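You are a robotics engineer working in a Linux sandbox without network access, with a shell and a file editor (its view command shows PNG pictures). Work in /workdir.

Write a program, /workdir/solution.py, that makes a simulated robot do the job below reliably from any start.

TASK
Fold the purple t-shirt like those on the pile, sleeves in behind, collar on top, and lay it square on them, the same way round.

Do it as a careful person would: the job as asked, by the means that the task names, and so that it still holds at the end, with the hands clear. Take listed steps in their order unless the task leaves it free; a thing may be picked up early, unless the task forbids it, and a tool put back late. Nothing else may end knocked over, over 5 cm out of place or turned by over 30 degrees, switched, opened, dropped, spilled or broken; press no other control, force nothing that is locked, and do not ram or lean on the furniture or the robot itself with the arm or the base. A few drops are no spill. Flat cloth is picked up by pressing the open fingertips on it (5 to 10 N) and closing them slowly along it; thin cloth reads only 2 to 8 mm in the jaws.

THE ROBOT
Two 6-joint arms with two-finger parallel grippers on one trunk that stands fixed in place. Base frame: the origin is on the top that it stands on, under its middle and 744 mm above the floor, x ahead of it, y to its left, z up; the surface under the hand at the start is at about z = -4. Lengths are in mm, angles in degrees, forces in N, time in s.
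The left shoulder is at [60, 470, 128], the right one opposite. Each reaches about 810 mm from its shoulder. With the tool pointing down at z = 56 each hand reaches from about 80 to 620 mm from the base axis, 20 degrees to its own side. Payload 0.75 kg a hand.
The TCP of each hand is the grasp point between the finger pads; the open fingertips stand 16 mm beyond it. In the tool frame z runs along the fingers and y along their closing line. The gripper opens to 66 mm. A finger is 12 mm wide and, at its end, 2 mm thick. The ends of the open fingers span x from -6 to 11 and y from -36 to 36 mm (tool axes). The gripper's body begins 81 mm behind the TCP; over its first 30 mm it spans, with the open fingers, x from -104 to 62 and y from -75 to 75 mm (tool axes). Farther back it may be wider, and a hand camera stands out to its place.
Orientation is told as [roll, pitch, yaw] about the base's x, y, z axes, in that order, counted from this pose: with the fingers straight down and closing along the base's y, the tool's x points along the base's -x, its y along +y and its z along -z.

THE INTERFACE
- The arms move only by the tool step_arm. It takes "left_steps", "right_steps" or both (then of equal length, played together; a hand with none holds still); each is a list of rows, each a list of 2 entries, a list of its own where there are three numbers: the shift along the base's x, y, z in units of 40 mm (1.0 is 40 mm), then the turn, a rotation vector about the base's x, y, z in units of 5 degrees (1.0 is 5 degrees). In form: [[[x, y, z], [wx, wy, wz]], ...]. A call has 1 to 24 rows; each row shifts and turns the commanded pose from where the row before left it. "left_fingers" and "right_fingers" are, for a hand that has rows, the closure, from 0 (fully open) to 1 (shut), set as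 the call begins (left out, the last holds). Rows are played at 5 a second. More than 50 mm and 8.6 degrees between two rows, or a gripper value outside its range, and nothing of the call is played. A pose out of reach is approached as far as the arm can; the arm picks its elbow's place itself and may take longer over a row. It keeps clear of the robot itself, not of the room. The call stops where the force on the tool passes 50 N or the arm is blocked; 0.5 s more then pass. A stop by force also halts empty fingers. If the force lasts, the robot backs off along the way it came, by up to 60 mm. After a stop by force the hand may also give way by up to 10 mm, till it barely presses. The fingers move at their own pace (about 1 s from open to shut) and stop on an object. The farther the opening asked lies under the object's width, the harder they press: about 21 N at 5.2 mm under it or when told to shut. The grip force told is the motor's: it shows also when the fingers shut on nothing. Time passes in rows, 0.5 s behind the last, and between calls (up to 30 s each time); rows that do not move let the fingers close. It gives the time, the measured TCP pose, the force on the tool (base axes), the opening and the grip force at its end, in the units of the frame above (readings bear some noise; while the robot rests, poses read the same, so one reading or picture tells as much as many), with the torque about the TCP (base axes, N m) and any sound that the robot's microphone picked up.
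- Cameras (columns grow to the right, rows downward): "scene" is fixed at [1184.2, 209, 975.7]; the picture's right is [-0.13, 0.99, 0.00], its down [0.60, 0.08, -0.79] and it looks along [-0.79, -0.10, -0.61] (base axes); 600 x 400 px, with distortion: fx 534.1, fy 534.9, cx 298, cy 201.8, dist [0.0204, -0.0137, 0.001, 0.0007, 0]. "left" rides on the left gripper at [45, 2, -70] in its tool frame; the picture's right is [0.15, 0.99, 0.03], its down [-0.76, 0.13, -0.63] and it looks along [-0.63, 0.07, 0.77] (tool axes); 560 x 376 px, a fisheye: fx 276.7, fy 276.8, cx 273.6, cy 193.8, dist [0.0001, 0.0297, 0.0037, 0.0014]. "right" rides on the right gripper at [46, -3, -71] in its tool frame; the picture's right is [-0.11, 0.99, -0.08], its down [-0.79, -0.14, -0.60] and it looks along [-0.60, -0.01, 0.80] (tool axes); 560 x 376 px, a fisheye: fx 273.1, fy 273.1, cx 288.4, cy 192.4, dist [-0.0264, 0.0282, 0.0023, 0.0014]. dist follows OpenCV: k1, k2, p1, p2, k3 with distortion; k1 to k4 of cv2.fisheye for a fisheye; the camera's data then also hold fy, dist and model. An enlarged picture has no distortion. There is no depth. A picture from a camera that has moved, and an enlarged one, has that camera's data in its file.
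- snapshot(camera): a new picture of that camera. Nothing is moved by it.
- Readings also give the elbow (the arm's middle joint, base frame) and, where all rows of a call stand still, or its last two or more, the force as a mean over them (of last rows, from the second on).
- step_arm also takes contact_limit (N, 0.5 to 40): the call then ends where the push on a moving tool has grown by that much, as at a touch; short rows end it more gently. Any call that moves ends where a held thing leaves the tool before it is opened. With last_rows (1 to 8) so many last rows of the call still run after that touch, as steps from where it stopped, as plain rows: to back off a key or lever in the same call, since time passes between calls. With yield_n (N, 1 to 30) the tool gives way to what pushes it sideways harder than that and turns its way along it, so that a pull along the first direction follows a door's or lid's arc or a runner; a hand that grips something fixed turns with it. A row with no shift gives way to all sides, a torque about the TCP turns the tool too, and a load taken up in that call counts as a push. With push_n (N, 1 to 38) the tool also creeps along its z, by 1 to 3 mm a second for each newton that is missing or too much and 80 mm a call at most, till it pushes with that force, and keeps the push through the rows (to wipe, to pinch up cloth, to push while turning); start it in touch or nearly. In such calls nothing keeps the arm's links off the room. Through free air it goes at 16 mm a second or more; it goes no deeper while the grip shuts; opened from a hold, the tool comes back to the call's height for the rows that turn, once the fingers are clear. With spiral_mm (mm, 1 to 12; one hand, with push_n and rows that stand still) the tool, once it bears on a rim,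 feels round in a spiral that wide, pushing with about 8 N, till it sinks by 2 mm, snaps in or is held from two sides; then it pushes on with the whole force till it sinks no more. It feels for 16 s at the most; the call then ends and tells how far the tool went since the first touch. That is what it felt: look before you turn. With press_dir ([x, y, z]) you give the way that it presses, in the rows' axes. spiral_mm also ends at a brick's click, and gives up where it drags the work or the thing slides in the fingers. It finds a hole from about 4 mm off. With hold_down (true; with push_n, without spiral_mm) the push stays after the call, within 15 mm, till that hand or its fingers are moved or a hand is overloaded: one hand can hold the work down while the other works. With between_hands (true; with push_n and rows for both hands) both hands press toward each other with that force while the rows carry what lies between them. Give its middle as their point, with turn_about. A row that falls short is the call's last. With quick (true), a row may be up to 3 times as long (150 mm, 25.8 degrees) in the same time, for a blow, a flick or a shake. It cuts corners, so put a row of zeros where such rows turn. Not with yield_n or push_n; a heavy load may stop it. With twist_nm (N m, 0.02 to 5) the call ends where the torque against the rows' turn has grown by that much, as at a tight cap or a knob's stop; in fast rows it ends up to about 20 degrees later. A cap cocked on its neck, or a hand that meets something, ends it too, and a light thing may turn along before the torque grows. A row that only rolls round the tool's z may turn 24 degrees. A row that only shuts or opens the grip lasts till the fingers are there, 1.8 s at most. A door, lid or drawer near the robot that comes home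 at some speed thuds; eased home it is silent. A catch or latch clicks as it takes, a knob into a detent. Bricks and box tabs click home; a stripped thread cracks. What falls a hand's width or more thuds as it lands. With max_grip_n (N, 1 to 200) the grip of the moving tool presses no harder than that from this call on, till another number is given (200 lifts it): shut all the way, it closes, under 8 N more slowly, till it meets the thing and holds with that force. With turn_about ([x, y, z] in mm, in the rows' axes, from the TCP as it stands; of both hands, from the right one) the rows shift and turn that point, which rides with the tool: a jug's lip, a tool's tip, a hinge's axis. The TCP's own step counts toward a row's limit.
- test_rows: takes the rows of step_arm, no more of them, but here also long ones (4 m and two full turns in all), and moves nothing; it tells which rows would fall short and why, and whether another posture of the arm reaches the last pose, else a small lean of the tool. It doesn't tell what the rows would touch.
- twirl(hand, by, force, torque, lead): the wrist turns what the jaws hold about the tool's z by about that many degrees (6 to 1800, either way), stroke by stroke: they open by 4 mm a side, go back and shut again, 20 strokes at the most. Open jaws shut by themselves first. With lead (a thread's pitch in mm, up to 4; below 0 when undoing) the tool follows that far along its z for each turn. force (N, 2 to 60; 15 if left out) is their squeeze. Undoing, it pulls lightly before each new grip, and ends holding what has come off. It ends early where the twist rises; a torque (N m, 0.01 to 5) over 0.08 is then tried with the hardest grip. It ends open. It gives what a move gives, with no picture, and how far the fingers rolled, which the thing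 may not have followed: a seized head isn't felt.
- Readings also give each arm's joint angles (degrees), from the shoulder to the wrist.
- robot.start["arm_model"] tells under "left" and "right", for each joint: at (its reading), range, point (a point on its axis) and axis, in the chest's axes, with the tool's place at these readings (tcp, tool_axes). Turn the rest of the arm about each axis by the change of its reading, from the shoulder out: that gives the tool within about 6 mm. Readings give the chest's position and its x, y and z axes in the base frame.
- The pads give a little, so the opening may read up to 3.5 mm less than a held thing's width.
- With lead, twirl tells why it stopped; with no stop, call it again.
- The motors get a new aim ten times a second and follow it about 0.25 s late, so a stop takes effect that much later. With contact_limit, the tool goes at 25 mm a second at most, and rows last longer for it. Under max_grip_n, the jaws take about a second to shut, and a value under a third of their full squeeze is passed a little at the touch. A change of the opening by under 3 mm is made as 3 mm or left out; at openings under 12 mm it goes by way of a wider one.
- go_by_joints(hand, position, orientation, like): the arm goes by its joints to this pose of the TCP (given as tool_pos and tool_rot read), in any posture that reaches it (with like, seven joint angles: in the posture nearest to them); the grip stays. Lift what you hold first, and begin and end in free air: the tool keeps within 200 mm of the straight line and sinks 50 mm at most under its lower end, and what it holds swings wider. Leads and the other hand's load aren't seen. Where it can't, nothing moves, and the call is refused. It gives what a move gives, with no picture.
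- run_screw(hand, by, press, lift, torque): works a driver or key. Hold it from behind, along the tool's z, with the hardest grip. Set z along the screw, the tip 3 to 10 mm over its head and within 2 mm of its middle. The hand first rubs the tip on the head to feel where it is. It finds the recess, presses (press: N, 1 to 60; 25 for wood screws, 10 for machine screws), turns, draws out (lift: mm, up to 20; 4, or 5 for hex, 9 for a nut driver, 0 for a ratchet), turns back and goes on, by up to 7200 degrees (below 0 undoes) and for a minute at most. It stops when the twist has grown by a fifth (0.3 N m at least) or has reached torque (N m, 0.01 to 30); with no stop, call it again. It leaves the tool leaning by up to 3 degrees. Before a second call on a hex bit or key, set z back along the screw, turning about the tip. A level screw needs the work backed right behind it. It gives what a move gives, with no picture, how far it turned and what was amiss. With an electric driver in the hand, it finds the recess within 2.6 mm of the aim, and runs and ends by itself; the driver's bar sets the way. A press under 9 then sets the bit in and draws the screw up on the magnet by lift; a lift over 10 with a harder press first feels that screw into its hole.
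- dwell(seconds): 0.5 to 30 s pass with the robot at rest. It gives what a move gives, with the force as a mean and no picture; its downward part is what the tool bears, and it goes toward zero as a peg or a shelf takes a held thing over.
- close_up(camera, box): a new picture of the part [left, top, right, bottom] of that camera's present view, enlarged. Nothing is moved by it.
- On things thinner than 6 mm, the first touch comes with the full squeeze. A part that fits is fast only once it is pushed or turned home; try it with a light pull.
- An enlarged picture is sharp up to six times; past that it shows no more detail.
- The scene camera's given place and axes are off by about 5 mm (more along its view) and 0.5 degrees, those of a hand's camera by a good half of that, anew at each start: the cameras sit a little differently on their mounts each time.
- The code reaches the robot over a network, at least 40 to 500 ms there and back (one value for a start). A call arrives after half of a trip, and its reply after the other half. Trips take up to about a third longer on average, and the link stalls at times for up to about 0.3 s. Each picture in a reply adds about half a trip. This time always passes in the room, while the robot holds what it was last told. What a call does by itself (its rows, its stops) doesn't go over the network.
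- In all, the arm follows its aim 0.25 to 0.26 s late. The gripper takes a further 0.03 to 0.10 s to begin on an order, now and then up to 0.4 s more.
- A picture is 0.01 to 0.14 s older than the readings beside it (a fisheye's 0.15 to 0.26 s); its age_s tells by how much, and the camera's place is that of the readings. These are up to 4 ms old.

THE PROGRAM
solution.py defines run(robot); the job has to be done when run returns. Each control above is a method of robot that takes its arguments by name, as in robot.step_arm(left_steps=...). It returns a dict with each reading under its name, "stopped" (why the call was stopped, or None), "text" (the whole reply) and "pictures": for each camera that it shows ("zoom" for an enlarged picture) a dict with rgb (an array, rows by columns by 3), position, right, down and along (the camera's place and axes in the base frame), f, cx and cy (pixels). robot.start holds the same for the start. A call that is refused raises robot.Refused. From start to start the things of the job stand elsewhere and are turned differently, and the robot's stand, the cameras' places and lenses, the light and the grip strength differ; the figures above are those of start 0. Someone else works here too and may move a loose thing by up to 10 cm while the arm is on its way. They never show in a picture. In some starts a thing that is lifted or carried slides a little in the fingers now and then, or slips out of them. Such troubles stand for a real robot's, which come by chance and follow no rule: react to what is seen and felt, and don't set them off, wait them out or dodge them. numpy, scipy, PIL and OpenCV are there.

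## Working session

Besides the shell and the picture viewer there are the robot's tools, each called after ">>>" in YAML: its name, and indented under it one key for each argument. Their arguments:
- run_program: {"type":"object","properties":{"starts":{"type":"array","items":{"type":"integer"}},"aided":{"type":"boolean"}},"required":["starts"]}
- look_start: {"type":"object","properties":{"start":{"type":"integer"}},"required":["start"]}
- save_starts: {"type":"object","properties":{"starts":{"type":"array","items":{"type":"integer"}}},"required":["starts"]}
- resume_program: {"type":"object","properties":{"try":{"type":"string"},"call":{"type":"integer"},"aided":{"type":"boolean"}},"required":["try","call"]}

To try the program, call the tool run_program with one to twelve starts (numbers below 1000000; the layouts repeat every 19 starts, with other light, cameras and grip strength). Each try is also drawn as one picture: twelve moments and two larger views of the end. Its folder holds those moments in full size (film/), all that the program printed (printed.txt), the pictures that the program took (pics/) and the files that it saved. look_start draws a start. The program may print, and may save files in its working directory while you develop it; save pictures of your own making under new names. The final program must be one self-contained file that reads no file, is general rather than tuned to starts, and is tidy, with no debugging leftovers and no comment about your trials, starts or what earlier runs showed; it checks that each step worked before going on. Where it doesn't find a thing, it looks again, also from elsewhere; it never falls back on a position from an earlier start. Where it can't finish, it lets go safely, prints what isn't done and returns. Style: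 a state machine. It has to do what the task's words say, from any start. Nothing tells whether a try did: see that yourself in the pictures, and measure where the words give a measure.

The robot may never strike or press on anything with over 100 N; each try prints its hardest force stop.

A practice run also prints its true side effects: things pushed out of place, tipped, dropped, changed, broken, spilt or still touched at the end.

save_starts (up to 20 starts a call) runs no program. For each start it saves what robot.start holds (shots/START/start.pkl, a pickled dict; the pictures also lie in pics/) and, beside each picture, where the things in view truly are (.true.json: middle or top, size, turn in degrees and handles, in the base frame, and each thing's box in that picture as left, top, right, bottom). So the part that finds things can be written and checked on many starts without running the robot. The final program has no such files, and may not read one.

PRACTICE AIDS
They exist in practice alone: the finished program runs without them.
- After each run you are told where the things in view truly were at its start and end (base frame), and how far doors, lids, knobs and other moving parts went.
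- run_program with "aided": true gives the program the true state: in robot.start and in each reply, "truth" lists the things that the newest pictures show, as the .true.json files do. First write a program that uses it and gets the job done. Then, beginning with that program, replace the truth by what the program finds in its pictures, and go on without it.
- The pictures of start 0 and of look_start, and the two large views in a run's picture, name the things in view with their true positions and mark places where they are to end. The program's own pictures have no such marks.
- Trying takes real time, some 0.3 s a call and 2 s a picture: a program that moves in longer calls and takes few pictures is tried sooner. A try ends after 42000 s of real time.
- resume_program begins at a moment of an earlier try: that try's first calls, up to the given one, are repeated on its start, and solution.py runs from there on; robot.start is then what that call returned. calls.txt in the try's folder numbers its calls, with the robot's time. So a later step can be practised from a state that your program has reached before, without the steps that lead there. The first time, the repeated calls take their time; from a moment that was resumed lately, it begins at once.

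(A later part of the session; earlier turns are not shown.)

View /workdir/m.png

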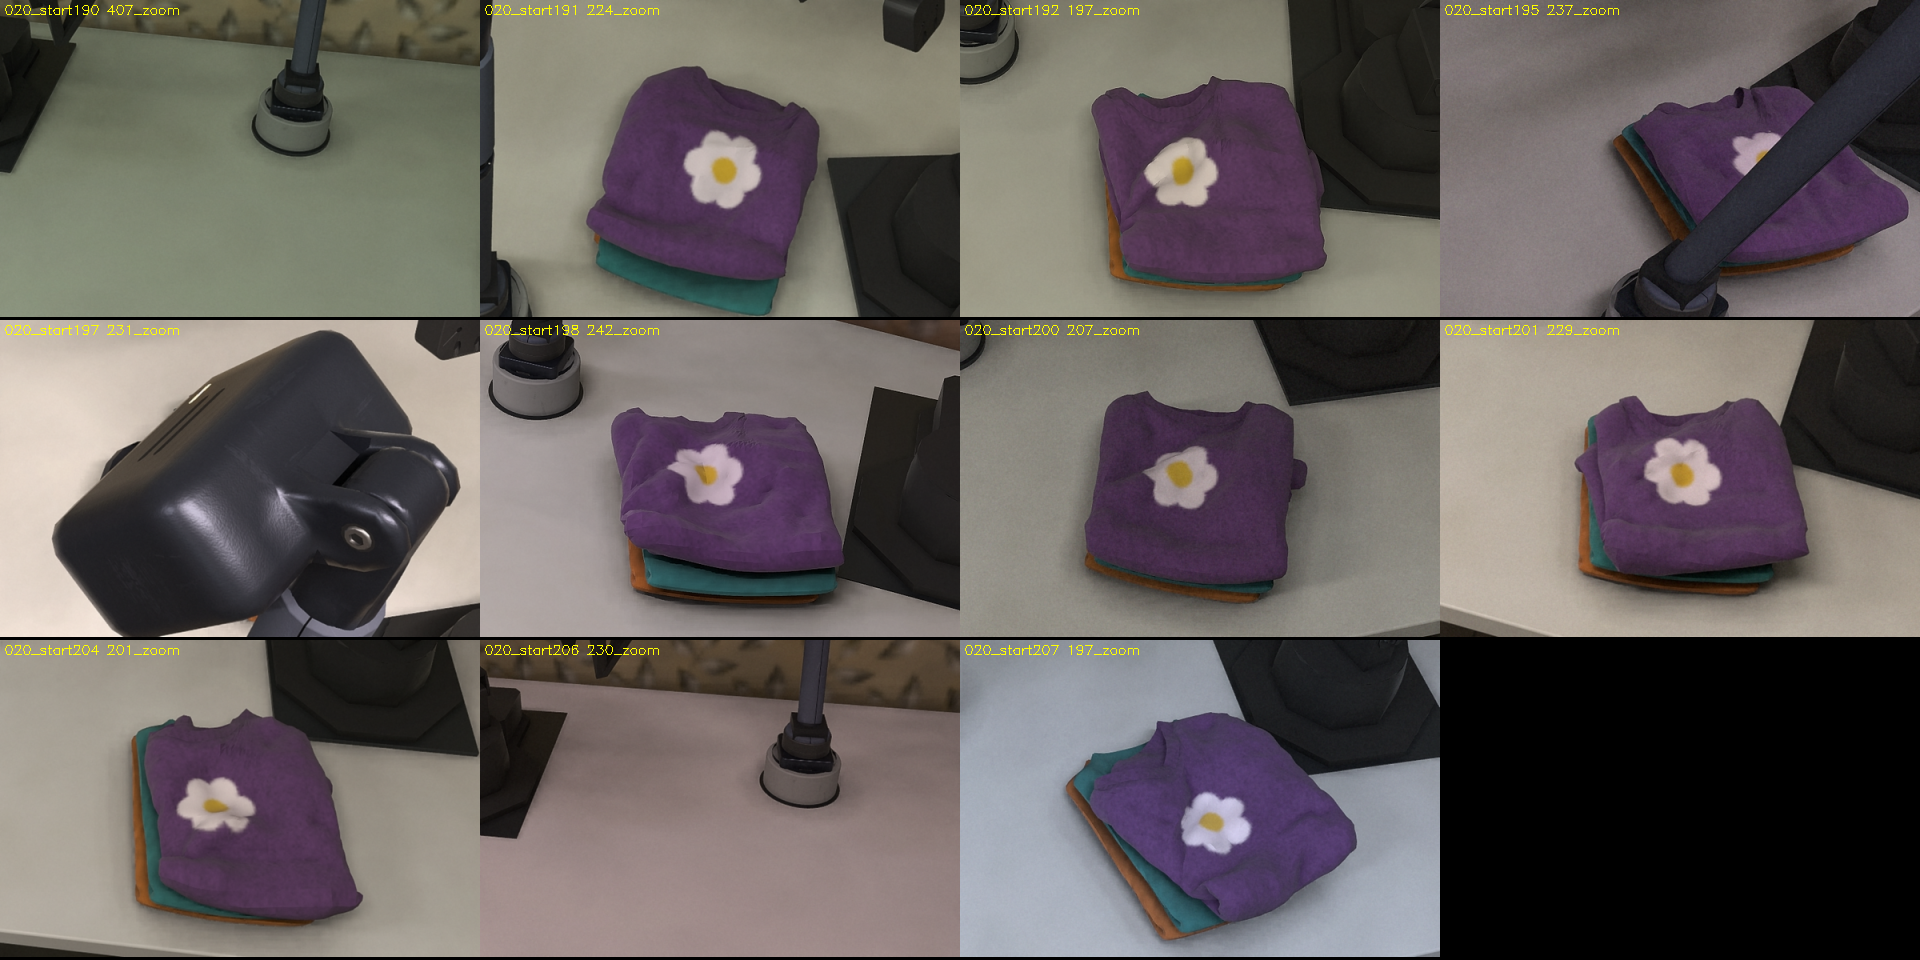

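```bash
cd /workdir && cat dev/dbg.py | cut -c1-260; awk '/STATE halve/{p=1} p{print} /STATE check_stack/{if(p)exit}' runs/020_start204/log.txt | cut -c1-250
```

```text
# ---- development aids
import os, time, pickle, builtins, inspect
np.set_printoptions(suppress=True,precision=1,linewidth=200)
_LOG=open('log.txt','w') if '/runs/' in os.getcwd() else None
def log(*a): builtins.print(*a,file=_LOG,flush=True)
def start_no(): return int(os.getcwd().split('start')[-1].split('_')[0])
class Spy:
    def __init__(s,robot): s._r=robot; s.start=robot.start; s.Refused=robot.Refused; s.n=0; s.t0=time.time(); s.last=robot.start; s.truth=robot.start.get('truth'); s.k=0; s.tag=''
    def shirt(s):
        for t in s.truth or []:
            if 'purple' in t['name']: return t
    def __getattr__(s,name):
        f=getattr(s._r,name)
        def g(**kw):
            r=f(**kw); s.n+=1
            if r.get('truth'): s.truth=r['truth']
            who='<'.join(x.function for x in inspect.stack(0)[1:6] if x.function not in('move','go','shift','<module>','run','main'))
            if 'time' in r and name not in('snapshot','close_up','test_rows'):
                s.last=r
                extra=[l for l in r['text'].split('\n') if not l.startswith(('time','left_','right_','chest')) and 'joints allow' not in l]
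                log('#%d %s w%.0f t%.1f %s'%(s.n,who,time.time()-s.t0,r['time'],' '.join('%s %s F%s g%s/%.0f'%(h[0].upper(),np.round(r[h+'_tool_pos']).astype(int).tolist(),list(r[h+'_wrist_force']),r[h+'_finger_gap'],r[h+'_grasp_force']) for h in HANDS if h+'_
            elif name in('snapshot','close_up'):
                pic=dict(next(iter(r['pictures'].values()))); pic.pop('rgb'); pic.update(cam=kw['camera'],zoom=name=='close_up',n=s.n,who=who,tag=s.tag,truth=r.get('truth'),read={k:v for k,v in s.last.items() if k not in('pictures','text','truth')})
                pic['file']=max((x for x in os.listdir('pics') if x.endswith('.png')),key=lambda x:int(x.split('_')[0]))
                with open('shots.pkl','ab') as o: pickle.dump(pic,o)
            else: log('#%d %s %s'%(s.n,name,r['text'][:300]))
            return r
        return g
STATE halve
   slide_of [0. 0.] [-4. -2.] [[144.0, 130.0, -1.0], [222.0, 97.0, 9.0]]
#140 _m<go_outward<stand_by<pinch w1481 t180.1 L [276, 236, 318] F[-0.6, 0.3, 0.8] g43.5/0 R [280, -241, 307] F[0.5, 0.2, 1.4] g42.6/0 
#141 _m<pinch<halve<step w1483 t182.6 L [234, 98, 124] F[-2.6, 5.2, -1.3] g43.5/0 R [98, 102, 113] F[0.6, -9.8, -2.1] g42.6/0 
#142 _m<pinch<halve<step w1496 t184.3 L [237, 97, 19] F[-0.1, -1.5, 2.9] g43.5/0 R [100, 103, 12] F[-1.4, 5.1, 14.6] g42.6/0 
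   landed {'left': (array([237.8,  98.1,   1. ,  -4.5,  -4. ,   0.3]), array([-2.6,  1.2, -1. ])), 'right': (array([104.2, 108.6,   1. , 175.5,   4. ,  -0.3]), array([ 0.2, -1.5,  0.6]))}
#143 _m<press<pinch w1510 t185.1 L [237, 97, 17] F[-0.5, -1.0, 5.2] g43.5/0 R [100, 103, 12] F[-0.9, -2.9, 13.1] g42.6/0 
#144 _m<press<pinch w1524 t185.9 L [237, 97, 16] F[0.3, -1.3, 12.0] g43.2/0 R [100, 103, 12] F[-0.3, 5.5, 12.3] g42.6/0 
#145 _m<pinch<halve w1605 t190.3 L [235, 94, 16] F[-2.9, 5.4, 10.3] g3.9/18 R [101, 99, 13] F[1.5, 13.1, 11.3] g5.1/18 
#146 _m<halve<step w1649 t193.1 L [283, 154, 211] F[-1.2, -1.3, -3.0] g3.6/17 R [136, 156, 185] F[1.3, 5.4, -0.6] g4.2/15 
   landed {'left': (array([283.8, 156.2, 189.6,  -4.5,  -5. ,   0.4]), array([-0.9,  0. ,  2.2])), 'right': (array([146.2, 167. , 189.6, 175.5,  16. ,  27.7]), array([ -1. ,  -2.3, -13. ]))}
   slide_of [ 47.  157.3] [ 25.  165.3] [[171.0, 181.0, 181.0], [271.0, 153.0, 207.0]]
#148 _m<halve<step w1726 t197.7 L [242, -111, 42] F[-3.9, 11.4, 0.1] g3.6/16 R [99, -109, 31] F[2.0, 4.4, -1.8] g3.6/16 
   landed {'left': (array([ 242.4, -113.4,   22. ,   -8.8,   -0. ,   -8. ]), array([-2.4,  0.4, -0.4])), 'right': (array([106. , -92.4,  22. , 171.2,   0. ,  24. ]), array([-1. , -2.3,  1.4]))}
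#149 _m<let_go<halve w1745 t199.0 L [243, -113, 43] F[-4.0, 9.5, 0.2] g29.7/0 R [97, -110, 35] F[0.6, 4.4, -3.4] g29.7/0 
#150 _m<let_go<halve w1765 t200.6 L [245, -78, 171] F[0.0, -0.2, -2.8] g29.7/0 R [104, -150, 164] F[-0.5, 0.7, -3.1] g29.7/0 
STATE check_packet
#151 _m<go_outward<rise<survey w1768 t202.6 L [274, 246, 320] F[3.3, -3.2, 2.5] g65.7/0 R [279, -250, 307] F[-4.1, -3.8, -3.9] g65.7/0 
#152 _m<go_outward<survey<survey w1770 t204.6 L [329, 242, 520] F[-0.1, -1.2, -3.2] g65.7/0 R [334, -247, 506] F[-0.8, 0.4, -3.0] g65.7/0 
#155 _m<go_outward<survey<survey w1773 t205.9 L [206, 176, 516] F[1.0, -3.1, 6.3] g65.7/0 R [207, -178, 504] F[2.1, 2.1, 6.7] g65.7/0 
   __init__ (array([207.5, 169.3]), array([287. , 305.8]), -177, 'beyond 6')
   __init__ (array([205.8, 169.3]), array([179.2, -50.3]), 79, 'beyond 14')
CHECK length=-15 width=-5 sticking=8 ok
LOOK halve 35552.0 {'own_corners': [[151.0, -114.0, 23.0], [228.0, -134.0, 29.0], [200.0, -83.0, 16.0], [253.0, -66.0, 0.0]], 'neck': [159.0, -150.0, -4.0], 'top_z': 47.0, 'lies_open': 0.25}
STATE stack
#158 _m<view_over<stack<step w1776 t208.4 L [309, 303, 383] F[1.5, -3.6, 3.9] g65.7/0 
   __init__ (array([206.6, 173. ]), array([292.2, 304.9]), -176, 'beyond 8')
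#160 _m<go_outward<stand_by<pinch w1780 t211.9 L [276, 237, 320] F[-3.7, 2.7, -5.4] g51.9/0 R [283, -240, 307] F[0.4, -0.5, 1.5] g52.5/0 
#161 _m<pinch<stack<step w1782 t214.1 L [258, 21, 128] F[-4.0, 6.1, -1.2] g51.9/0 R [131, 46, 118] F[0.3, -10.0, -2.8] g52.5/0 
#162 _m<pinch<stack<step w1800 t216.0 L [258, 21, 24] F[0.9, -2.1, 6.0] g51.9/0 R [130, 44, 17] F[-1.4, 0.9, 15.4] g51.6/0 
   landed {'left': (array([257. ,  22.8,   1. , -11.2, -16.9,  -2.8]), array([-5.3,  0.7,  1.9])), 'right': (array([136.3,  46.8,   1. , -11.2,  14.5,  -9. ]), array([-3.8, -1. ,  2.6]))}
#163 _m<press<pinch w1814 t216.8 L [258, 21, 23] F[0.6, -0.4, 6.7] g51.9/0 R [130, 44, 17] F[-1.2, 5.4, 13.6] g51.9/0 
#164 _m<press<pinch w1828 t217.5 L [258, 21, 22] F[0.9, 1.0, 8.0] g51.9/0 R [130, 44, 17] F[-1.6, 0.0, 12.7] g51.9/0 
#165 _m<pinch<stack w1885 t220.2 L [257, 12, 23] F[-1.9, 5.9, 9.3] g10.8/12 R [130, 33, 17] F[-1.7, 7.5, 12.3] g13.8/12 
#166 _m<stack<step<step w1994 t225.6 L [260, 151, 266] F[4.3, -5.2, 2.8] g7.8/21 R [160, 59, 252] F[-0.7, -6.7, -3.7] g7.5/15 
   landed {'left': (array([258.2, 149. , 247.8,  41.6, -13.9,  -8. ]), array([-0.1,  0.3, -2. ])), 'right': (array([161.8,  63.3, 247.8,  41.6,   8. ,  13.9]), array([-0.3, -0.2, -6. ]))}
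#167 _m<stack<step<step w2103 t231.1 L [342, 373, 109] F[-4.9, -2.5, -0.9] g7.5/20 R [324, 232, 81] F[-4.5, -3.6, 1.5] g6.9/15 
#168 _m<stack<step<step w2137 t232.4 L [379, 377, 80] F[-5.2, -3.0, 0.0] g7.5/21 R [355, 236, 58] F[-5.5, -6.4, 2.6] g6.9/16 
   landed {'left': (array([370. , 375.5,  62. ,  94.4, -33.8, -17.6]), array([-1.8, -0.7,  0.6])), 'right': (array([379.8, 246.9,  62. ,  94.4,  16.6,  61.8]), array([-9.4,  0.1, -1.9]))}
#169 _m<let_go<stack w2158 t233.7 L [380, 381, 83] F[-3.2, -0.2, -2.3] g36.3/0 R [358, 236, 62] F[-7.6, -9.9, 1.8] g36.0/0 
#170 _m<let_go<stack w2183 t235.5 L [405, 420, 211] F[0.0, -0.3, -2.8] g36.3/0 R [354, 170, 162] F[4.7, 6.7, -1.1] g36.0/0 
STATE check_stack
```

```bash
cd /workdir && cat src/b_arms.py
```

```text
# -------------------------------------------------------------------- arms
# A pose is [x, y, z, yaw, lean x, lean y]: the point between the fingertips, the hand's turn
# about the vertical, and the way and the angle by which the fingers lean from straight down.

UPPER_ARM, FOREARM, HAND, FINGERTIP = 306.0, 300.0, 200.0, np.array([2.5, 0.0, 16.0])
FULL_OPENING, FARTHEST = 66.0, 800.0
ROW_UNITS, ROW_LIMITS = np.array([[40.0], [5.0]]), np.array([49.5, 8.5])
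FINGERS_DOWN = np.diag([-1.0, 1.0, -1.0])
POLE_FOOT_RADIUS = 54.0
PLATE = np.array([[-155.0, 365.0, -20.0], [165.0, 575.0, 0.0]])
# Upright cylinders that the hands keep out of: x, |y|, radius, top. The pole, then an arm's foot.
POSTS = np.array([[0, 0, 68, 100], [0, 0, 38, 1000], [60, 470, 120, 100], [60, 470, 80, 160]], float)
# Balls that cover a hand: x, y, z in the tool frame, and radius.
HAND_BALLS = np.array([
    [2, 20, 4, 14], [2, -20, 4, 14], [2, 30, -40, 24], [2, -30, -40, 24], [0, 48, -102, 32],
    [0, -48, -102, 32], [45, 0, -80, 22], [-72, 0, -108, 38], [-10, 0, -150, 45],
    [0, 0, -200, 45]], float)
LEANS = np.vstack([[0.0, 0.0]] + [size * heading(np.arange(0, 360, 360 / count)) for size, count in
                                  ((8, 8), (16, 12), (24, 16), (32, 18), (40, 20), (48, 24),
                                   (56, 24), (64, 24), (74, 24), (86, 24))])


def tool_of(pose):
    """TCP and tool axes for one pose or many."""
    pose = np.asarray(pose, float)
    axes = (rotation(at_height(-left_of(pose[..., 4:6]), 0.0))
            @ rotation(pose[..., 3:4] * UP) @ FINGERS_DOWN)
    return pose[..., :3] - axes @ FINGERTIP, axes


def clearance(points):
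    """Distance from the pole, the arms' feet and their plates, less the margin that they need."""
    points = np.stack([points[..., 0], abs(points[..., 1]), points[..., 2]], -1)
    beside = norm(points[..., None, :2] - POSTS[:, :2]) - POSTS[:, 2]
    above = points[..., 2:] - POSTS[:, 3]
    posts = np.hypot(np.maximum(beside + 30, 0), np.maximum(above + 30, 0)).min(-1) - 30
    return np.minimum(posts, norm(points - np.clip(points, *PLATE)) - 29)


class Arm:
    """One arm's geometry, and the model of how its true pose differs from its readings."""

    # Spreads of six joint offsets, two sags, and the camera's turn and shift on its bracket.
    ERROR_SPREAD = np.array([0.7, 0.7, 1.0, 3.0, 2.0, 3.0, 0.4, 0.4] + [0.3] * 3 + [2.0] * 3)
    # By how many degrees friction holds each joint back, and weight bends the shoulder and the elbow.
    FRICTION, SAG = np.array([0.25, 1.0, 0.55, 0.3, 0.3, 0.3]), np.array([0.8, 0.2])

    def __init__(self, name, start):
        self.name = name
        self.shoulder = np.add(start["arm_model"][name]["point"][1], start["chest position"])
        self.errors = np.zeros(len(self.ERROR_SPREAD))
        self.lead = np.zeros(6)
        self.take_over(start)

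    def read_tool(self, reading):
        turned = Rotation.from_euler("xyz", reading[self.name + "_tool_rot"], degrees=True)
        return np.array(reading[self.name + "_tool_pos"], float), turned.as_matrix() @ FINGERS_DOWN

    def true_pose(self, reading):
        tcp, axes = self.displaced(*self.read_tool(reading), self.errors[:8])
        lean = unit(axes[:2, 2]) * np.degrees(np.arccos(np.clip(-axes[2, 2], -1, 1)))
        yaw = bearing((rotation(at_height(left_of(lean), 0.0)) @ axes)[:2, 1]) - 90
        rough = bearing(tcp - HAND * axes[:, 2] - self.shoulder) - reading[self.name + "_joint angles"][-1]
        return np.r_[tcp + axes @ FINGERTIP, rough + wrap(yaw - rough), lean]

    def take_over(self, reading):
        """Go on from where the arm is read to be."""
        self.commanded = self.read_tool(reading)
        self.pose = self.true_pose(reading)

    def take_back(self, rows, reading):
        """Forget rows that were not played."""
        for shift, turn in rows[::-1] * ROW_UNITS:
            self.commanded = self.commanded[0] - shift, rotation(-turn) @ self.commanded[1]
        self.pose = self.true_pose(reading)

    def elbow_and_wrist(self, tcp, axes):
        wrist = tcp - HAND * axes[..., 2]
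        span = wrist - self.shoulder
        length = norm(span)
        cosine = (length ** 2 + UPPER_ARM ** 2 - FOREARM ** 2) / (2 * length * UPPER_ARM)
        rise = np.arcsin(span[..., 2] / length) + np.arccos(np.clip(cosine, -1, 1))
        upper = at_height(unit(span[..., :2]) * np.cos(rise)[..., None], np.sin(rise))
        return self.shoulder + UPPER_ARM * upper, wrist

    def error_basis(self, tcp, axes, point):
        """Turn (degrees) and shift (mm) at a point of the hand for a unit of each error."""
        elbow, wrist = self.elbow_and_wrist(tcp, axes)
        hinge = unit(np.cross(UP, wrist - self.shoulder))
        forearm = unit(wrist - elbow)
        load = (wrist + tcp) / 2
        joints = [(UP, self.shoulder), (hinge, self.shoulder), (hinge, elbow), (forearm, wrist),
                  (unit(np.cross(forearm, axes[:, 2])), wrist), (axes[:, 2], wrist),
                  (hinge * norm((load - self.shoulder)[:2]) / 500, self.shoulder),
                  (hinge * norm((load - elbow)[:2]) / 300, elbow)]
        turns = [axis for axis, _ in joints] + list(axes.T) + [np.zeros(3)] * 3
        shifts = [np.radians(np.cross(axis, point - pivot)) for axis, pivot in joints]
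        return np.array(turns).T, np.array(shifts + [np.zeros(3)] * 3 + list(axes.T)).T

    def displaced(self, tcp, axes, offsets):
        """The tool after six joint offsets and two sags."""
        turns, shifts = self.error_basis(tcp, axes, tcp)
        return tcp + shifts[:, :8] @ offsets, rotation(turns[:, :8] @ offsets) @ axes

    def step_to(self, pose, lead):
        """The shift and the turn of the command that bring the true tool to this pose."""
        (old_tcp, old_axes), (tcp, axes) = tool_of(self.pose), tool_of(pose)
        if lead:
            joints = np.vstack(self.error_basis(tcp, axes, tcp))[:, :6]
            moved = np.linalg.pinv(joints) @ np.r_[turn_between(old_axes, axes), tcp - old_tcp]
            self.lead = (self.lead + 2 * moved).clip(-self.FRICTION, self.FRICTION)
        old_tcp, old_axes = self.commanded
        tcp, axes = self.displaced(tcp, axes, np.r_[self.lead, -self.SAG] - self.errors[:8])
        self.pose, self.commanded = pose, (tcp, axes)
        return np.array([tcp - old_tcp, turn_between(old_axes, axes)])

    def balls(self, poses):
        """Middles and radii of balls that cover the hand and the forearm."""
        tcp, axes = tool_of(poses)
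        elbow, wrist = self.elbow_and_wrist(tcp, axes)
        hand = tcp[:, None] + np.einsum("nij,bj->nbi", axes, HAND_BALLS[:, :3])
        forearm = wrist[:, None] + np.linspace(0.17, 1, 6)[:, None] * (elbow - wrist)[:, None]
        return np.concatenate([hand, forearm], 1), np.r_[HAND_BALLS[:, 3], [38.0] * 6]

    def strain(self, poses):
        """How far poses pass the joints' limits or come too near the pole, the feet or the table."""
        tcp, axes = tool_of(poses)
        elbow, wrist = self.elbow_and_wrist(tcp, axes)
        span, forearm, fingers = wrist - self.shoulder, unit(wrist - elbow), axes[..., 2]
        bend = np.degrees(np.arccos(np.clip((forearm * fingers).sum(-1), -1, 1)))
        hinge = unit(np.cross(forearm, fingers))
        twist = np.degrees(np.arccos(np.clip((hinge * unit(np.cross(UP, span))).sum(-1), -1, 1)))
        roll = np.degrees(np.arctan2(-(hinge * axes[..., 0]).sum(-1), (hinge * axes[..., 1]).sum(-1)))
        rough = poses[:, 3] - bearing(span)
        roll = rough + wrap(roll - rough)
        middles, radii = self.balls(poses)
        excess = [norm(span) - 596, 175 - norm(span), 35 - norm(span[:, :2]), bend - 120, 14 - bend,
                  twist - 95, abs(roll) - 166, (radii - clearance(middles))[:, :14].max(-1),
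                  (radii + 12 - middles[..., 2])[:, 4:].max(-1)]
        return np.maximum(excess, 0).sum(0)


class Hands:
    """Plans and plays the motions of both arms, in true coordinates."""

    def __init__(self, robot):
        self.robot = robot
        self.reading = robot.start
        self.arms = {hand: Arm(hand, robot.start) for hand in HANDS}
        self.pile = None

    def pose(self, hand):
        return self.arms[hand].pose.copy()

    def tip(self, hand):
        return self.arms[hand].true_pose(self.reading)[:3]

    def force(self, hand):
        return np.array(self.reading[hand + "_wrist_force"], float)

    def gap(self, hand):
        return self.reading[hand + "_finger_gap"]

    def strain(self, hand, poses):
        """The arm's strain, and how far the hand would reach into the pile."""
        strain = self.arms[hand].strain(poses)
        if self.pile:
            middles, radii = self.arms[hand].balls(poses)
            apart = np.hypot((self.pile.beyond(middles[..., :2]) - 20).clip(0),
                             (middles[..., 2] - PILE_TOP).clip(0))
            strain += (radii + 4 - apart)[:, 4:].max(-1).clip(0)
        return strain

    def crowding(self, left_poses, right_poses):
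        """By how much each left pose comes too near each right one."""
        left, radii = self.arms["left"].balls(left_poses)
        right, _ = self.arms["right"].balls(right_poses)
        apart = norm(left[:, None, :, None] - right[None, :, None]) - radii[:, None] - radii
        return np.maximum(18 - apart.min((2, 3)), 0)

    def choose(self, options, last=None):
        """The cheapest poses that go together, from {hand: (poses, costs)}; and their cost.

        With the poses that come before them, the middle of the way from there counts too.
        """
        def on_the_way(hand, poses):
            return [poses, (poses + last[hand]) / 2] if last else [poses]

        short = {}
        for hand in HANDS:
            poses, costs = options.get(hand, (self.pose(hand)[None], np.zeros(1)))
            if hand in options:
                costs = costs + 30 * sum(self.strain(hand, each) for each in on_the_way(hand, poses))
            order = np.argsort(costs)[:130]
            short[hand] = poses[order], costs[order]
        for count in (1, 30, 130):
            (left, left_cost), (right, right_cost) = ((p[:count], c[:count]) for p, c in short.values())
            crowding = sum(map(self.crowding, on_the_way("left", left), on_the_way("right", right)))
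            if not crowding.min():
                break
        crossing = (left[:, 5:] - right[:, 5]).clip(0)
        total = left_cost[:, None] + right_cost + 30 * crowding + 0.5 * crossing
        i, j = np.unravel_index(total.argmin(), total.shape)
        chosen = {"left": left[i], "right": right[j]}
        return {hand: chosen[hand] for hand in options}, total[i, j]

    def trouble(self, poses):
        """Zero if the arms can take these poses together."""
        both = [poses.get(hand, self.pose(hand))[None] for hand in HANDS]
        return self.crowding(*both)[0, 0] + sum(
            self.strain(hand, pose[None])[0] for hand, pose in poses.items())

    def within_reach(self, stop):
        """The stop, shifted as a whole toward an arm for which it is too far."""
        for hand in list(stop):
            span = stop[hand][:3] - self.arms[hand].shoulder
            back = unit(span[:2]) * max(0, norm(span) - FARTHEST)
            stop = {each: pose - np.r_[back, 0, 0, 0, 0] for each, pose in stop.items()}
        return stop

    def route(self, stops, start=None):
        """Poses for stops given as {hand: pose}, leaning otherwise only where needed; and their cost."""
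        last = {hand: self.pose(hand) for hand in HANDS}
        last.update(start or {})
        route, total = [], 0.0
        for stop in stops:
            options = {}
            for hand, place in stop.items():
                leans = np.vstack([LEANS, last[hand][4:], place[4:]])
                poses = np.hstack([np.tile(place[:4], (len(leans), 1)), leans])
                options[hand] = poses, norm(leans - place[4:]) + 0.7 * norm(leans - last[hand][4:])
            poses, cost = self.choose(options, last)
            route.append(poses)
            last.update(poses)
            total += cost
        return route, total / len(stops)

    def move(self, route, pace=45.0, opening=None, rest=0, lead=True, **options):
        """Go through poses at `pace` mm a row (one value, or one a leg), then stand for `rest` rows."""
        hands, quick = list(route[0]), bool(np.max(pace) > 48)
        arms, rows = [self.arms[hand] for hand in hands], []
        for poses, stride in zip(route, np.broadcast_to(pace, len(route))):
            starts, ends = np.array([arm.pose for arm in arms]), np.array([poses[hand] for hand in hands])
            count = max(1, *norm((ends - starts)[:, :3]) / stride, *norm((ends - starts)[:, 3:]) / (18 if quick else 7.5))
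            for between in np.linspace(starts, ends, int(np.ceil(count)) + 1)[1:]:
                row = np.array([arm.step_to(pose, lead) for arm, pose in zip(arms, between)])
                parts = 1 + int((norm(row) / ROW_LIMITS).max() / (3 if quick else 1))
                rows += [row / ROW_UNITS / parts] * parts
        rows = np.array(rows + [0 * rows[0]] * rest)
        if opening is not None:
            options.update({hand + "_fingers": 1 - opening / FULL_OPENING for hand in hands})
        if quick:
            options["quick"] = True
        for first in range(0, len(rows), 24):
            steps = {hand + "_steps": rows[first:first + 24, i].tolist() for i, hand in enumerate(hands)}
            try:
                self.reading = self.robot.step_arm(**steps, **options)
            except self.robot.Refused as refusal:
                self.abandon(hands, rows[first:], [], refusal)
            stopped = self.reading["stopped"]
            short = [hand for hand in hands if stopped or hand + " hand out of reach" in self.reading["text"]]
            if short:
                self.abandon(hands, rows[first + 24:], short, stopped or "a pose was out of reach")

    def abandon(self, hands, rows, halted, reason):
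        for i, hand in enumerate(hands):
            if hand in halted:
                self.arms[hand].take_over(self.reading)
            else:
                self.arms[hand].take_back(rows[:, i], self.reading)
        raise Setback(reason)

    def go(self, stops, **options):
        self.move(self.route(stops)[0], **options)

    def shift(self, shifts, **options):
        self.move([{hand: self.pose(hand) + np.r_[by, 0, 0, 0] for hand, by in shifts.items()}],
                  lead=False, **options)

    def set_fingers(self, hands, opening, **options):
        self.shift({hand: np.zeros(3) for hand in hands}, opening=opening, **options)
```

```bash
cd /workdir && for d in $(ls -d runs/020_start* | sort -V); do echo "== ${d##*start}"; awk '/STATE stack/{p=1} p{print} /STATE check_stack/{if(p)exit}' $d/log.txt | grep -E "landed|_m<pinch<stack |_m<stack" | sed "s/array//g; s/   landed //; s/ \+/ /g; s/\[ /[/g; s/ ,/,/g" | awk '/_m</{ if (match($0,/g[0-9.]+\/[0-9]+/)) {s=$0; gsub(/F\[[^]]*\]/,"",s); gsub(/\[[^]]*\]/,"",s); sub(/.* t[0-9.]+/,"",s); printf "%s ;", s}; next} {print}' | cut -c1-230; done
```

```text
== 190
{'left': (([271.4, 80.3, 1., 2.6, -15.7, -6.7]), ([-5., 7.2, 8. ])), 'right': (([147.6, 74.6, 1., 2.6, 16.3, -5.3]), ([-1., -0.3, 2.5]))}
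 L   g10.5/14 R   g11.4/12  ; L   g6.9/19 R   g6.9/15  ;{'left': (([258.4, 186.6, 252.9, 41.9, -11.2, -10. ]), ([-3., 2.7, 10.6])), 'right': (([161.6, 99.7, 252.9, 41.9, 9.2, 22.2]), ([4.6, 0.7, -1.5]))}
 L   g6.6/18 R   g6.9/15  ; L   g6.6/18 R   g6.9/15  ;{'left': (([362.1, 367.5, 62., 81.2, -36.9, -9.5]), ([-5.4, 1.1, 8.7])), 'right': (([342.2, 239., 62., 81.2, 0., 64. ]), ([-5.4, 2.2, 0.6]))}
== 191
{'left': (([267.8, -40., 1., 2.6, -12.3, 5.5]), ([-2.2, 1.7, 4.4])), 'right': (([127., -46.4, 1., 12.6, 10.4, 8.5]), ([3.2, -2.8, 3.5]))}
 L   g10.9/11 R   g7.6/16  ; L   g6.5/26 R   g6.0/16  ;{'left': (([275.5, -58.4, 258.2, 34.9, -0., -24. ]), ([-2.7, -1.1, -2.3])), 'right': (([154.9, -142.5, 258.2, 44.9, 12.3, 8.6]), ([3., 0.5, 1.5]))}
 L   g6.5/26 R   g5.8/16  ; L   g6.5/27 R   g5.8/17  ;{'left': (([81.7, -139.5, 62., 67.2, -0., -24. ]), ([-6.2, -0.1, 1.1])), 'right': (([24.8, -275.1, 62., 77.2, 38.1, 0.3]), ([2.1, 0.6, 3.6]))}
== 192
{'left': (([246.1, 36.7, 1., -4.7, -28.4, -3.7]), ([-2.8, 0.5, 4. ])), 'right': (([106.6, 48.1, 1., -14.7, 2.3, -6.8]), ([-4.1, -2.3, 3.8]))}
 L   g8.7/13 R   g10.8/13  ; L   g6.8/12 R   g6.2/18  ;{'left': (([260.8, 135.7, 248., 45.9, -10.4, -10.8]), ([-0.7, -3.3, 0.9])), 'right': (([159.2, 30.8, 248., 35.9, 10.4, 10.8]), ([0.2, -1.2, -0.6]))}
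 L   g6.8/12 R   g6.2/14  ; L   g6.8/12 R   g6.5/14  ;{'left': (([248.5, 339.4, 62., 96.5, -33.1, -18.9]), ([-1.2, -2.1, 1. ])), 'right': (([265., 194.3, 62., 86.5, -12.4, 46.4]), ([-10.8, 0.2, -1.8]))}
== 195
{'left': (([286.8, -14.1, 1., 6.1, -8.6, 5.1]), ([-1.8, -0.1, -1.1])), 'right': (([151.6, -28.4, 1., 6.1, 15.3, 7.7]), ([-1.1, -2.4, 5.3]))}
 L   g12.2/11 R   g10.4/11  ; L   g7.0/18 R   g6.6/25  ;{'left': (([267.5, -34., 250.8, 35.9, -9.2, -22.2]), ([-1.9, -2.9, -6.2])), 'right': (([152.5, -117.3, 250.8, 35.9, 12.1, 8.8]), ([0.5, -1.4, 7.3]))}
 L   g7.0/18 R   g6.3/25  ; L   g7.0/18 R   g6.3/25  ;{'left': (([17.3, -108.2, 62., 65.8, -22.2, -9.2]), ([0.7, -1.7, -4.5])), 'right': (([-41., -237.7, 62., 65.8, 38.1, -0.7]), ([0.5, -1.2, 7.8]))}
== 196
{'left': (([290.5, -60.6, 1., -3.5, 8.4, 5.5]), ([-0.4, -5., 9.3])), 'right': (([147.8, -51.8, 1., 6.5, 19.2, 8.2]), ([2.8, 0.2, -0.4]))}
 L   g13.9/11 R   g10.9/6  ; L   g5.9/13 R   g5.3/15  ;{'left': (([347.1, -48.1, 253., 54.3, -5.6, -31.5]), ([1.3, -5.7, -3. ])), 'right': (([260.1, -169.1, 253., 64.3, 8.8, 12.2]), ([2.4, 1.7, -1.1]))}
 L   g5.6/12 R   g5.0/14  ; L   g5.6/12 R   g5.0/14  ;{'left': (([170.7, -289.9, 62., 112.1, -0., -64. ]), ([2.8, -5.5, 1.7])), 'right': (([226.7, -428., 62., 122.1, 9.2, 22.2]), ([1.7, 4.4, 0.3]))}
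== 197
{'left': (([282., -42.6, 1., -154.4, -20.6, -3.2]), ([-3.2, 1.2, 5.6])), 'right': (([138.7, -56.5, 1., 5.6, 19.3, 7.9]), ([0.4, -0.3, 9.3]))}
 L   g12.8/12 R   g10.8/10  ; L   g9.2/18 R   g5.9/25  ;{'left': (([330.5, -25.7, 254.4, -95.3, -0., -24. ]), ([-0.6, -4.4, -4.1])), 'right': (([266.5, -161.3, 254.4, 64.7, 8., 13.9]), ([-2.8, -0.9, -1.7]))}
 L   g9.0/17 R   g6.2/17  ; L   g9.0/17 R   g6.4/18  ;{'left': (([193.2, -310.2, 62., -36.1, 16.6, -61.8]), ([4.6, 1.7, 3.4])), 'right': (([276.9, -434.6, 62., 123.9, 24.5, 20.6]), ([-1.5, 0.6, 3.1]))}
== 198
{'left': (([252.4, 35.7, 1., -10.7, -16.8, -2.9]), ([-4.3, -3.3, 2.8])), 'right': (([109.9, 62.6, 1., -10.7, 6.7, -7.4]), ([0.1, -2.1, 6.9]))}
 L   g9.5/13 R   g10.7/13  ; L   g6.8/16 R   g6.6/21  ;{'left': (([259.9, 125.9, 250.8, 48.6, -9.9, -11.3]), ([-0.7, -3.9, -0.9])), 'right': (([160.1, 12.7, 250.8, 48.6, 9.9, 11.3]), ([1.7, -2.1, -3.1]))}
 L   g6.8/16 R   g6.6/20  ; L   g6.8/16 R   g6.6/21  ;{'left': (([186.7, 342., 62., 107.9, -28.7, -25. ]), ([-0.9, -3.8, 3.2])), 'right': (([233., 198.3, 62., 107.9, -12.4, 38. ]), ([-8.8, 1.2, 0.7]))}
== 200
{'left': (([282.2, 30.6, 1., -4.7, -12.5, -5. ]), ([-2.6, -1.3, 3.6])), 'right': (([140.6, 42.2, 1., -4.7, 11.5, -7. ]), ([-0., -0.5, 6.2]))}
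 L   g9.4/17 R   g10.7/12  ; L   g6.6/21 R   g6.8/16  ;{'left': (([272.5, 125.3, 254.4, 32.4, -12.7, -8. ]), ([1.1, -5.5, 2.9])), 'right': (([147.5, 46.1, 254.4, 32.4, 12.7, 8. ]), ([3.5, -1.8, 1.4]))}
 L   g6.5/20 R   g6.8/15  ; L   g6.5/20 R   g6.8/15  ;{'left': (([400.2, 259.9, 62., 69.4, -38., -1.7]), ([-0., -3.1, 5.3])), 'right': (([348.2, 121.3, 62., 69.4, -5.6, 31.5]), ([0.2, 0.2, 3.7]))}
== 201
{'left': (([257.9, 55.5, 1., -2.1, -20.2, -5.3]), ([-5.7, -0.2, 3.4])), 'right': (([129., 60.3, 1., -2.1, 11.8, -6.4]), ([-4.5, -3.7, 2.4]))}
 L   g10.6/11 R   g15.8/8  ; L   g6.8/16 R   g7.2/12  ;{'left': (([249.8, 150.6, 252.8, 53.9, -8.8, -12.1]), ([1., -2.6, 4.7])), 'right': (([170.2, 41.6, 252.8, 53.9, 8.8, 12.1]), ([0.6, -0.8, 1.3]))}
 L   g6.8/17 R   g7.2/13  ; L   g6.8/16 R   g7.2/13  ;{'left': (([333.2, 387.6, 62., 109.9, -27.8, -26. ]), ([-2.3, -1.4, 5.8])), 'right': (([379.1, 260.6, 62., 109.9, 19.2, 71.5]), ([-10.5, 2.8, 1.5]))}
== 204
{'left': (([257., 22.8, 1., -11.2, -16.9, -2.8]), ([-5.3, 0.7, 1.9])), 'right': (([136.3, 46.8, 1., -11.2, 14.5, -9. ]), ([-3.8, -1., 2.6]))}
 L   g10.8/12 R   g13.8/12  ; L   g7.8/21 R   g7.5/15  ;{'left': (([258.2, 149., 247.8, 41.6, -13.9, -8. ]), ([-0.1, 0.3, -2. ])), 'right': (([161.8, 63.3, 247.8, 41.6, 8., 13.9]), ([-0.3, -0.2, -6. ]))}
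 L   g7.5/20 R   g6.9/15  ; L   g7.5/21 R   g6.9/16  ;{'left': (([370., 375.5, 62., 94.4, -33.8, -17.6]), ([-1.8, -0.7, 0.6])), 'right': (([379.8, 246.9, 62., 94.4, 16.6, 61.8]), ([-9.4, 0.1, -1.9]))}
== 206
{'left': (([265.5, 48.1, 1., -3.6, -16.3, -5. ]), ([-3.6, 2., 7.7])), 'right': (([130.7, 56.6, 1., -3.6, 11.6, -6.7]), ([-1.4, -2.1, 4.9]))}
 L   g6.7/21 R   g8.1/16  ; L   g6.4/20 R   g6.7/24  ;{'left': (([251.4, 149., 255.1, 54.1, -8.8, -12.1]), ([-0.2, -0.6, 10.5])), 'right': (([168.6, 34.8, 255.1, 54.1, 8.8, 12.1]), ([1.4, 0.7, -2.6]))}
 L   g6.1/19 R   g6.7/24  ; L   g6.1/19 R   g6.7/24  ;{'left': (([332.3, 389.2, 62., 111.8, -26.9, -26.9]), ([-1., -0.9, 9.9])), 'right': (([384.7, 258.2, 62., 111.8, 19.2, 71.5]), ([-9., 3.3, 3.5]))}
== 207
{'left': (([246.2, 32.8, 1., -6.1, -32.5, -2.6]), ([-3.2, -1.7, 5.7])), 'right': (([119.9, 46.3, 1., -6.1, 3.3, -6.4]), ([-2., -2., 0.7]))}
 L   g9.9/15 R   g9.6/13  ; L   g8.4/19 R   g6.1/17  ;{'left': (([251.1, 126.1, 250.6, 51.8, -9.3, -11.8]), ([-3.7, -1., 1.5])), 'right': (([168.9, 21.5, 250.6, 51.8, 9.3, 11.8]), ([-0.3, -1., -1.6]))}
 L   g8.1/19 R   g5.8/15  ; L   g8.1/18 R   g5.8/16  ;{'left': (([276.4, 358.5, 62., 109.7, -27.9, -25.9]), ([-0.7, -0.9, 2.5])), 'right': (([321.3, 233.3, 62., 109.7, 0., 56. ]), ([-7.1, -0.7, -1.9]))}
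```

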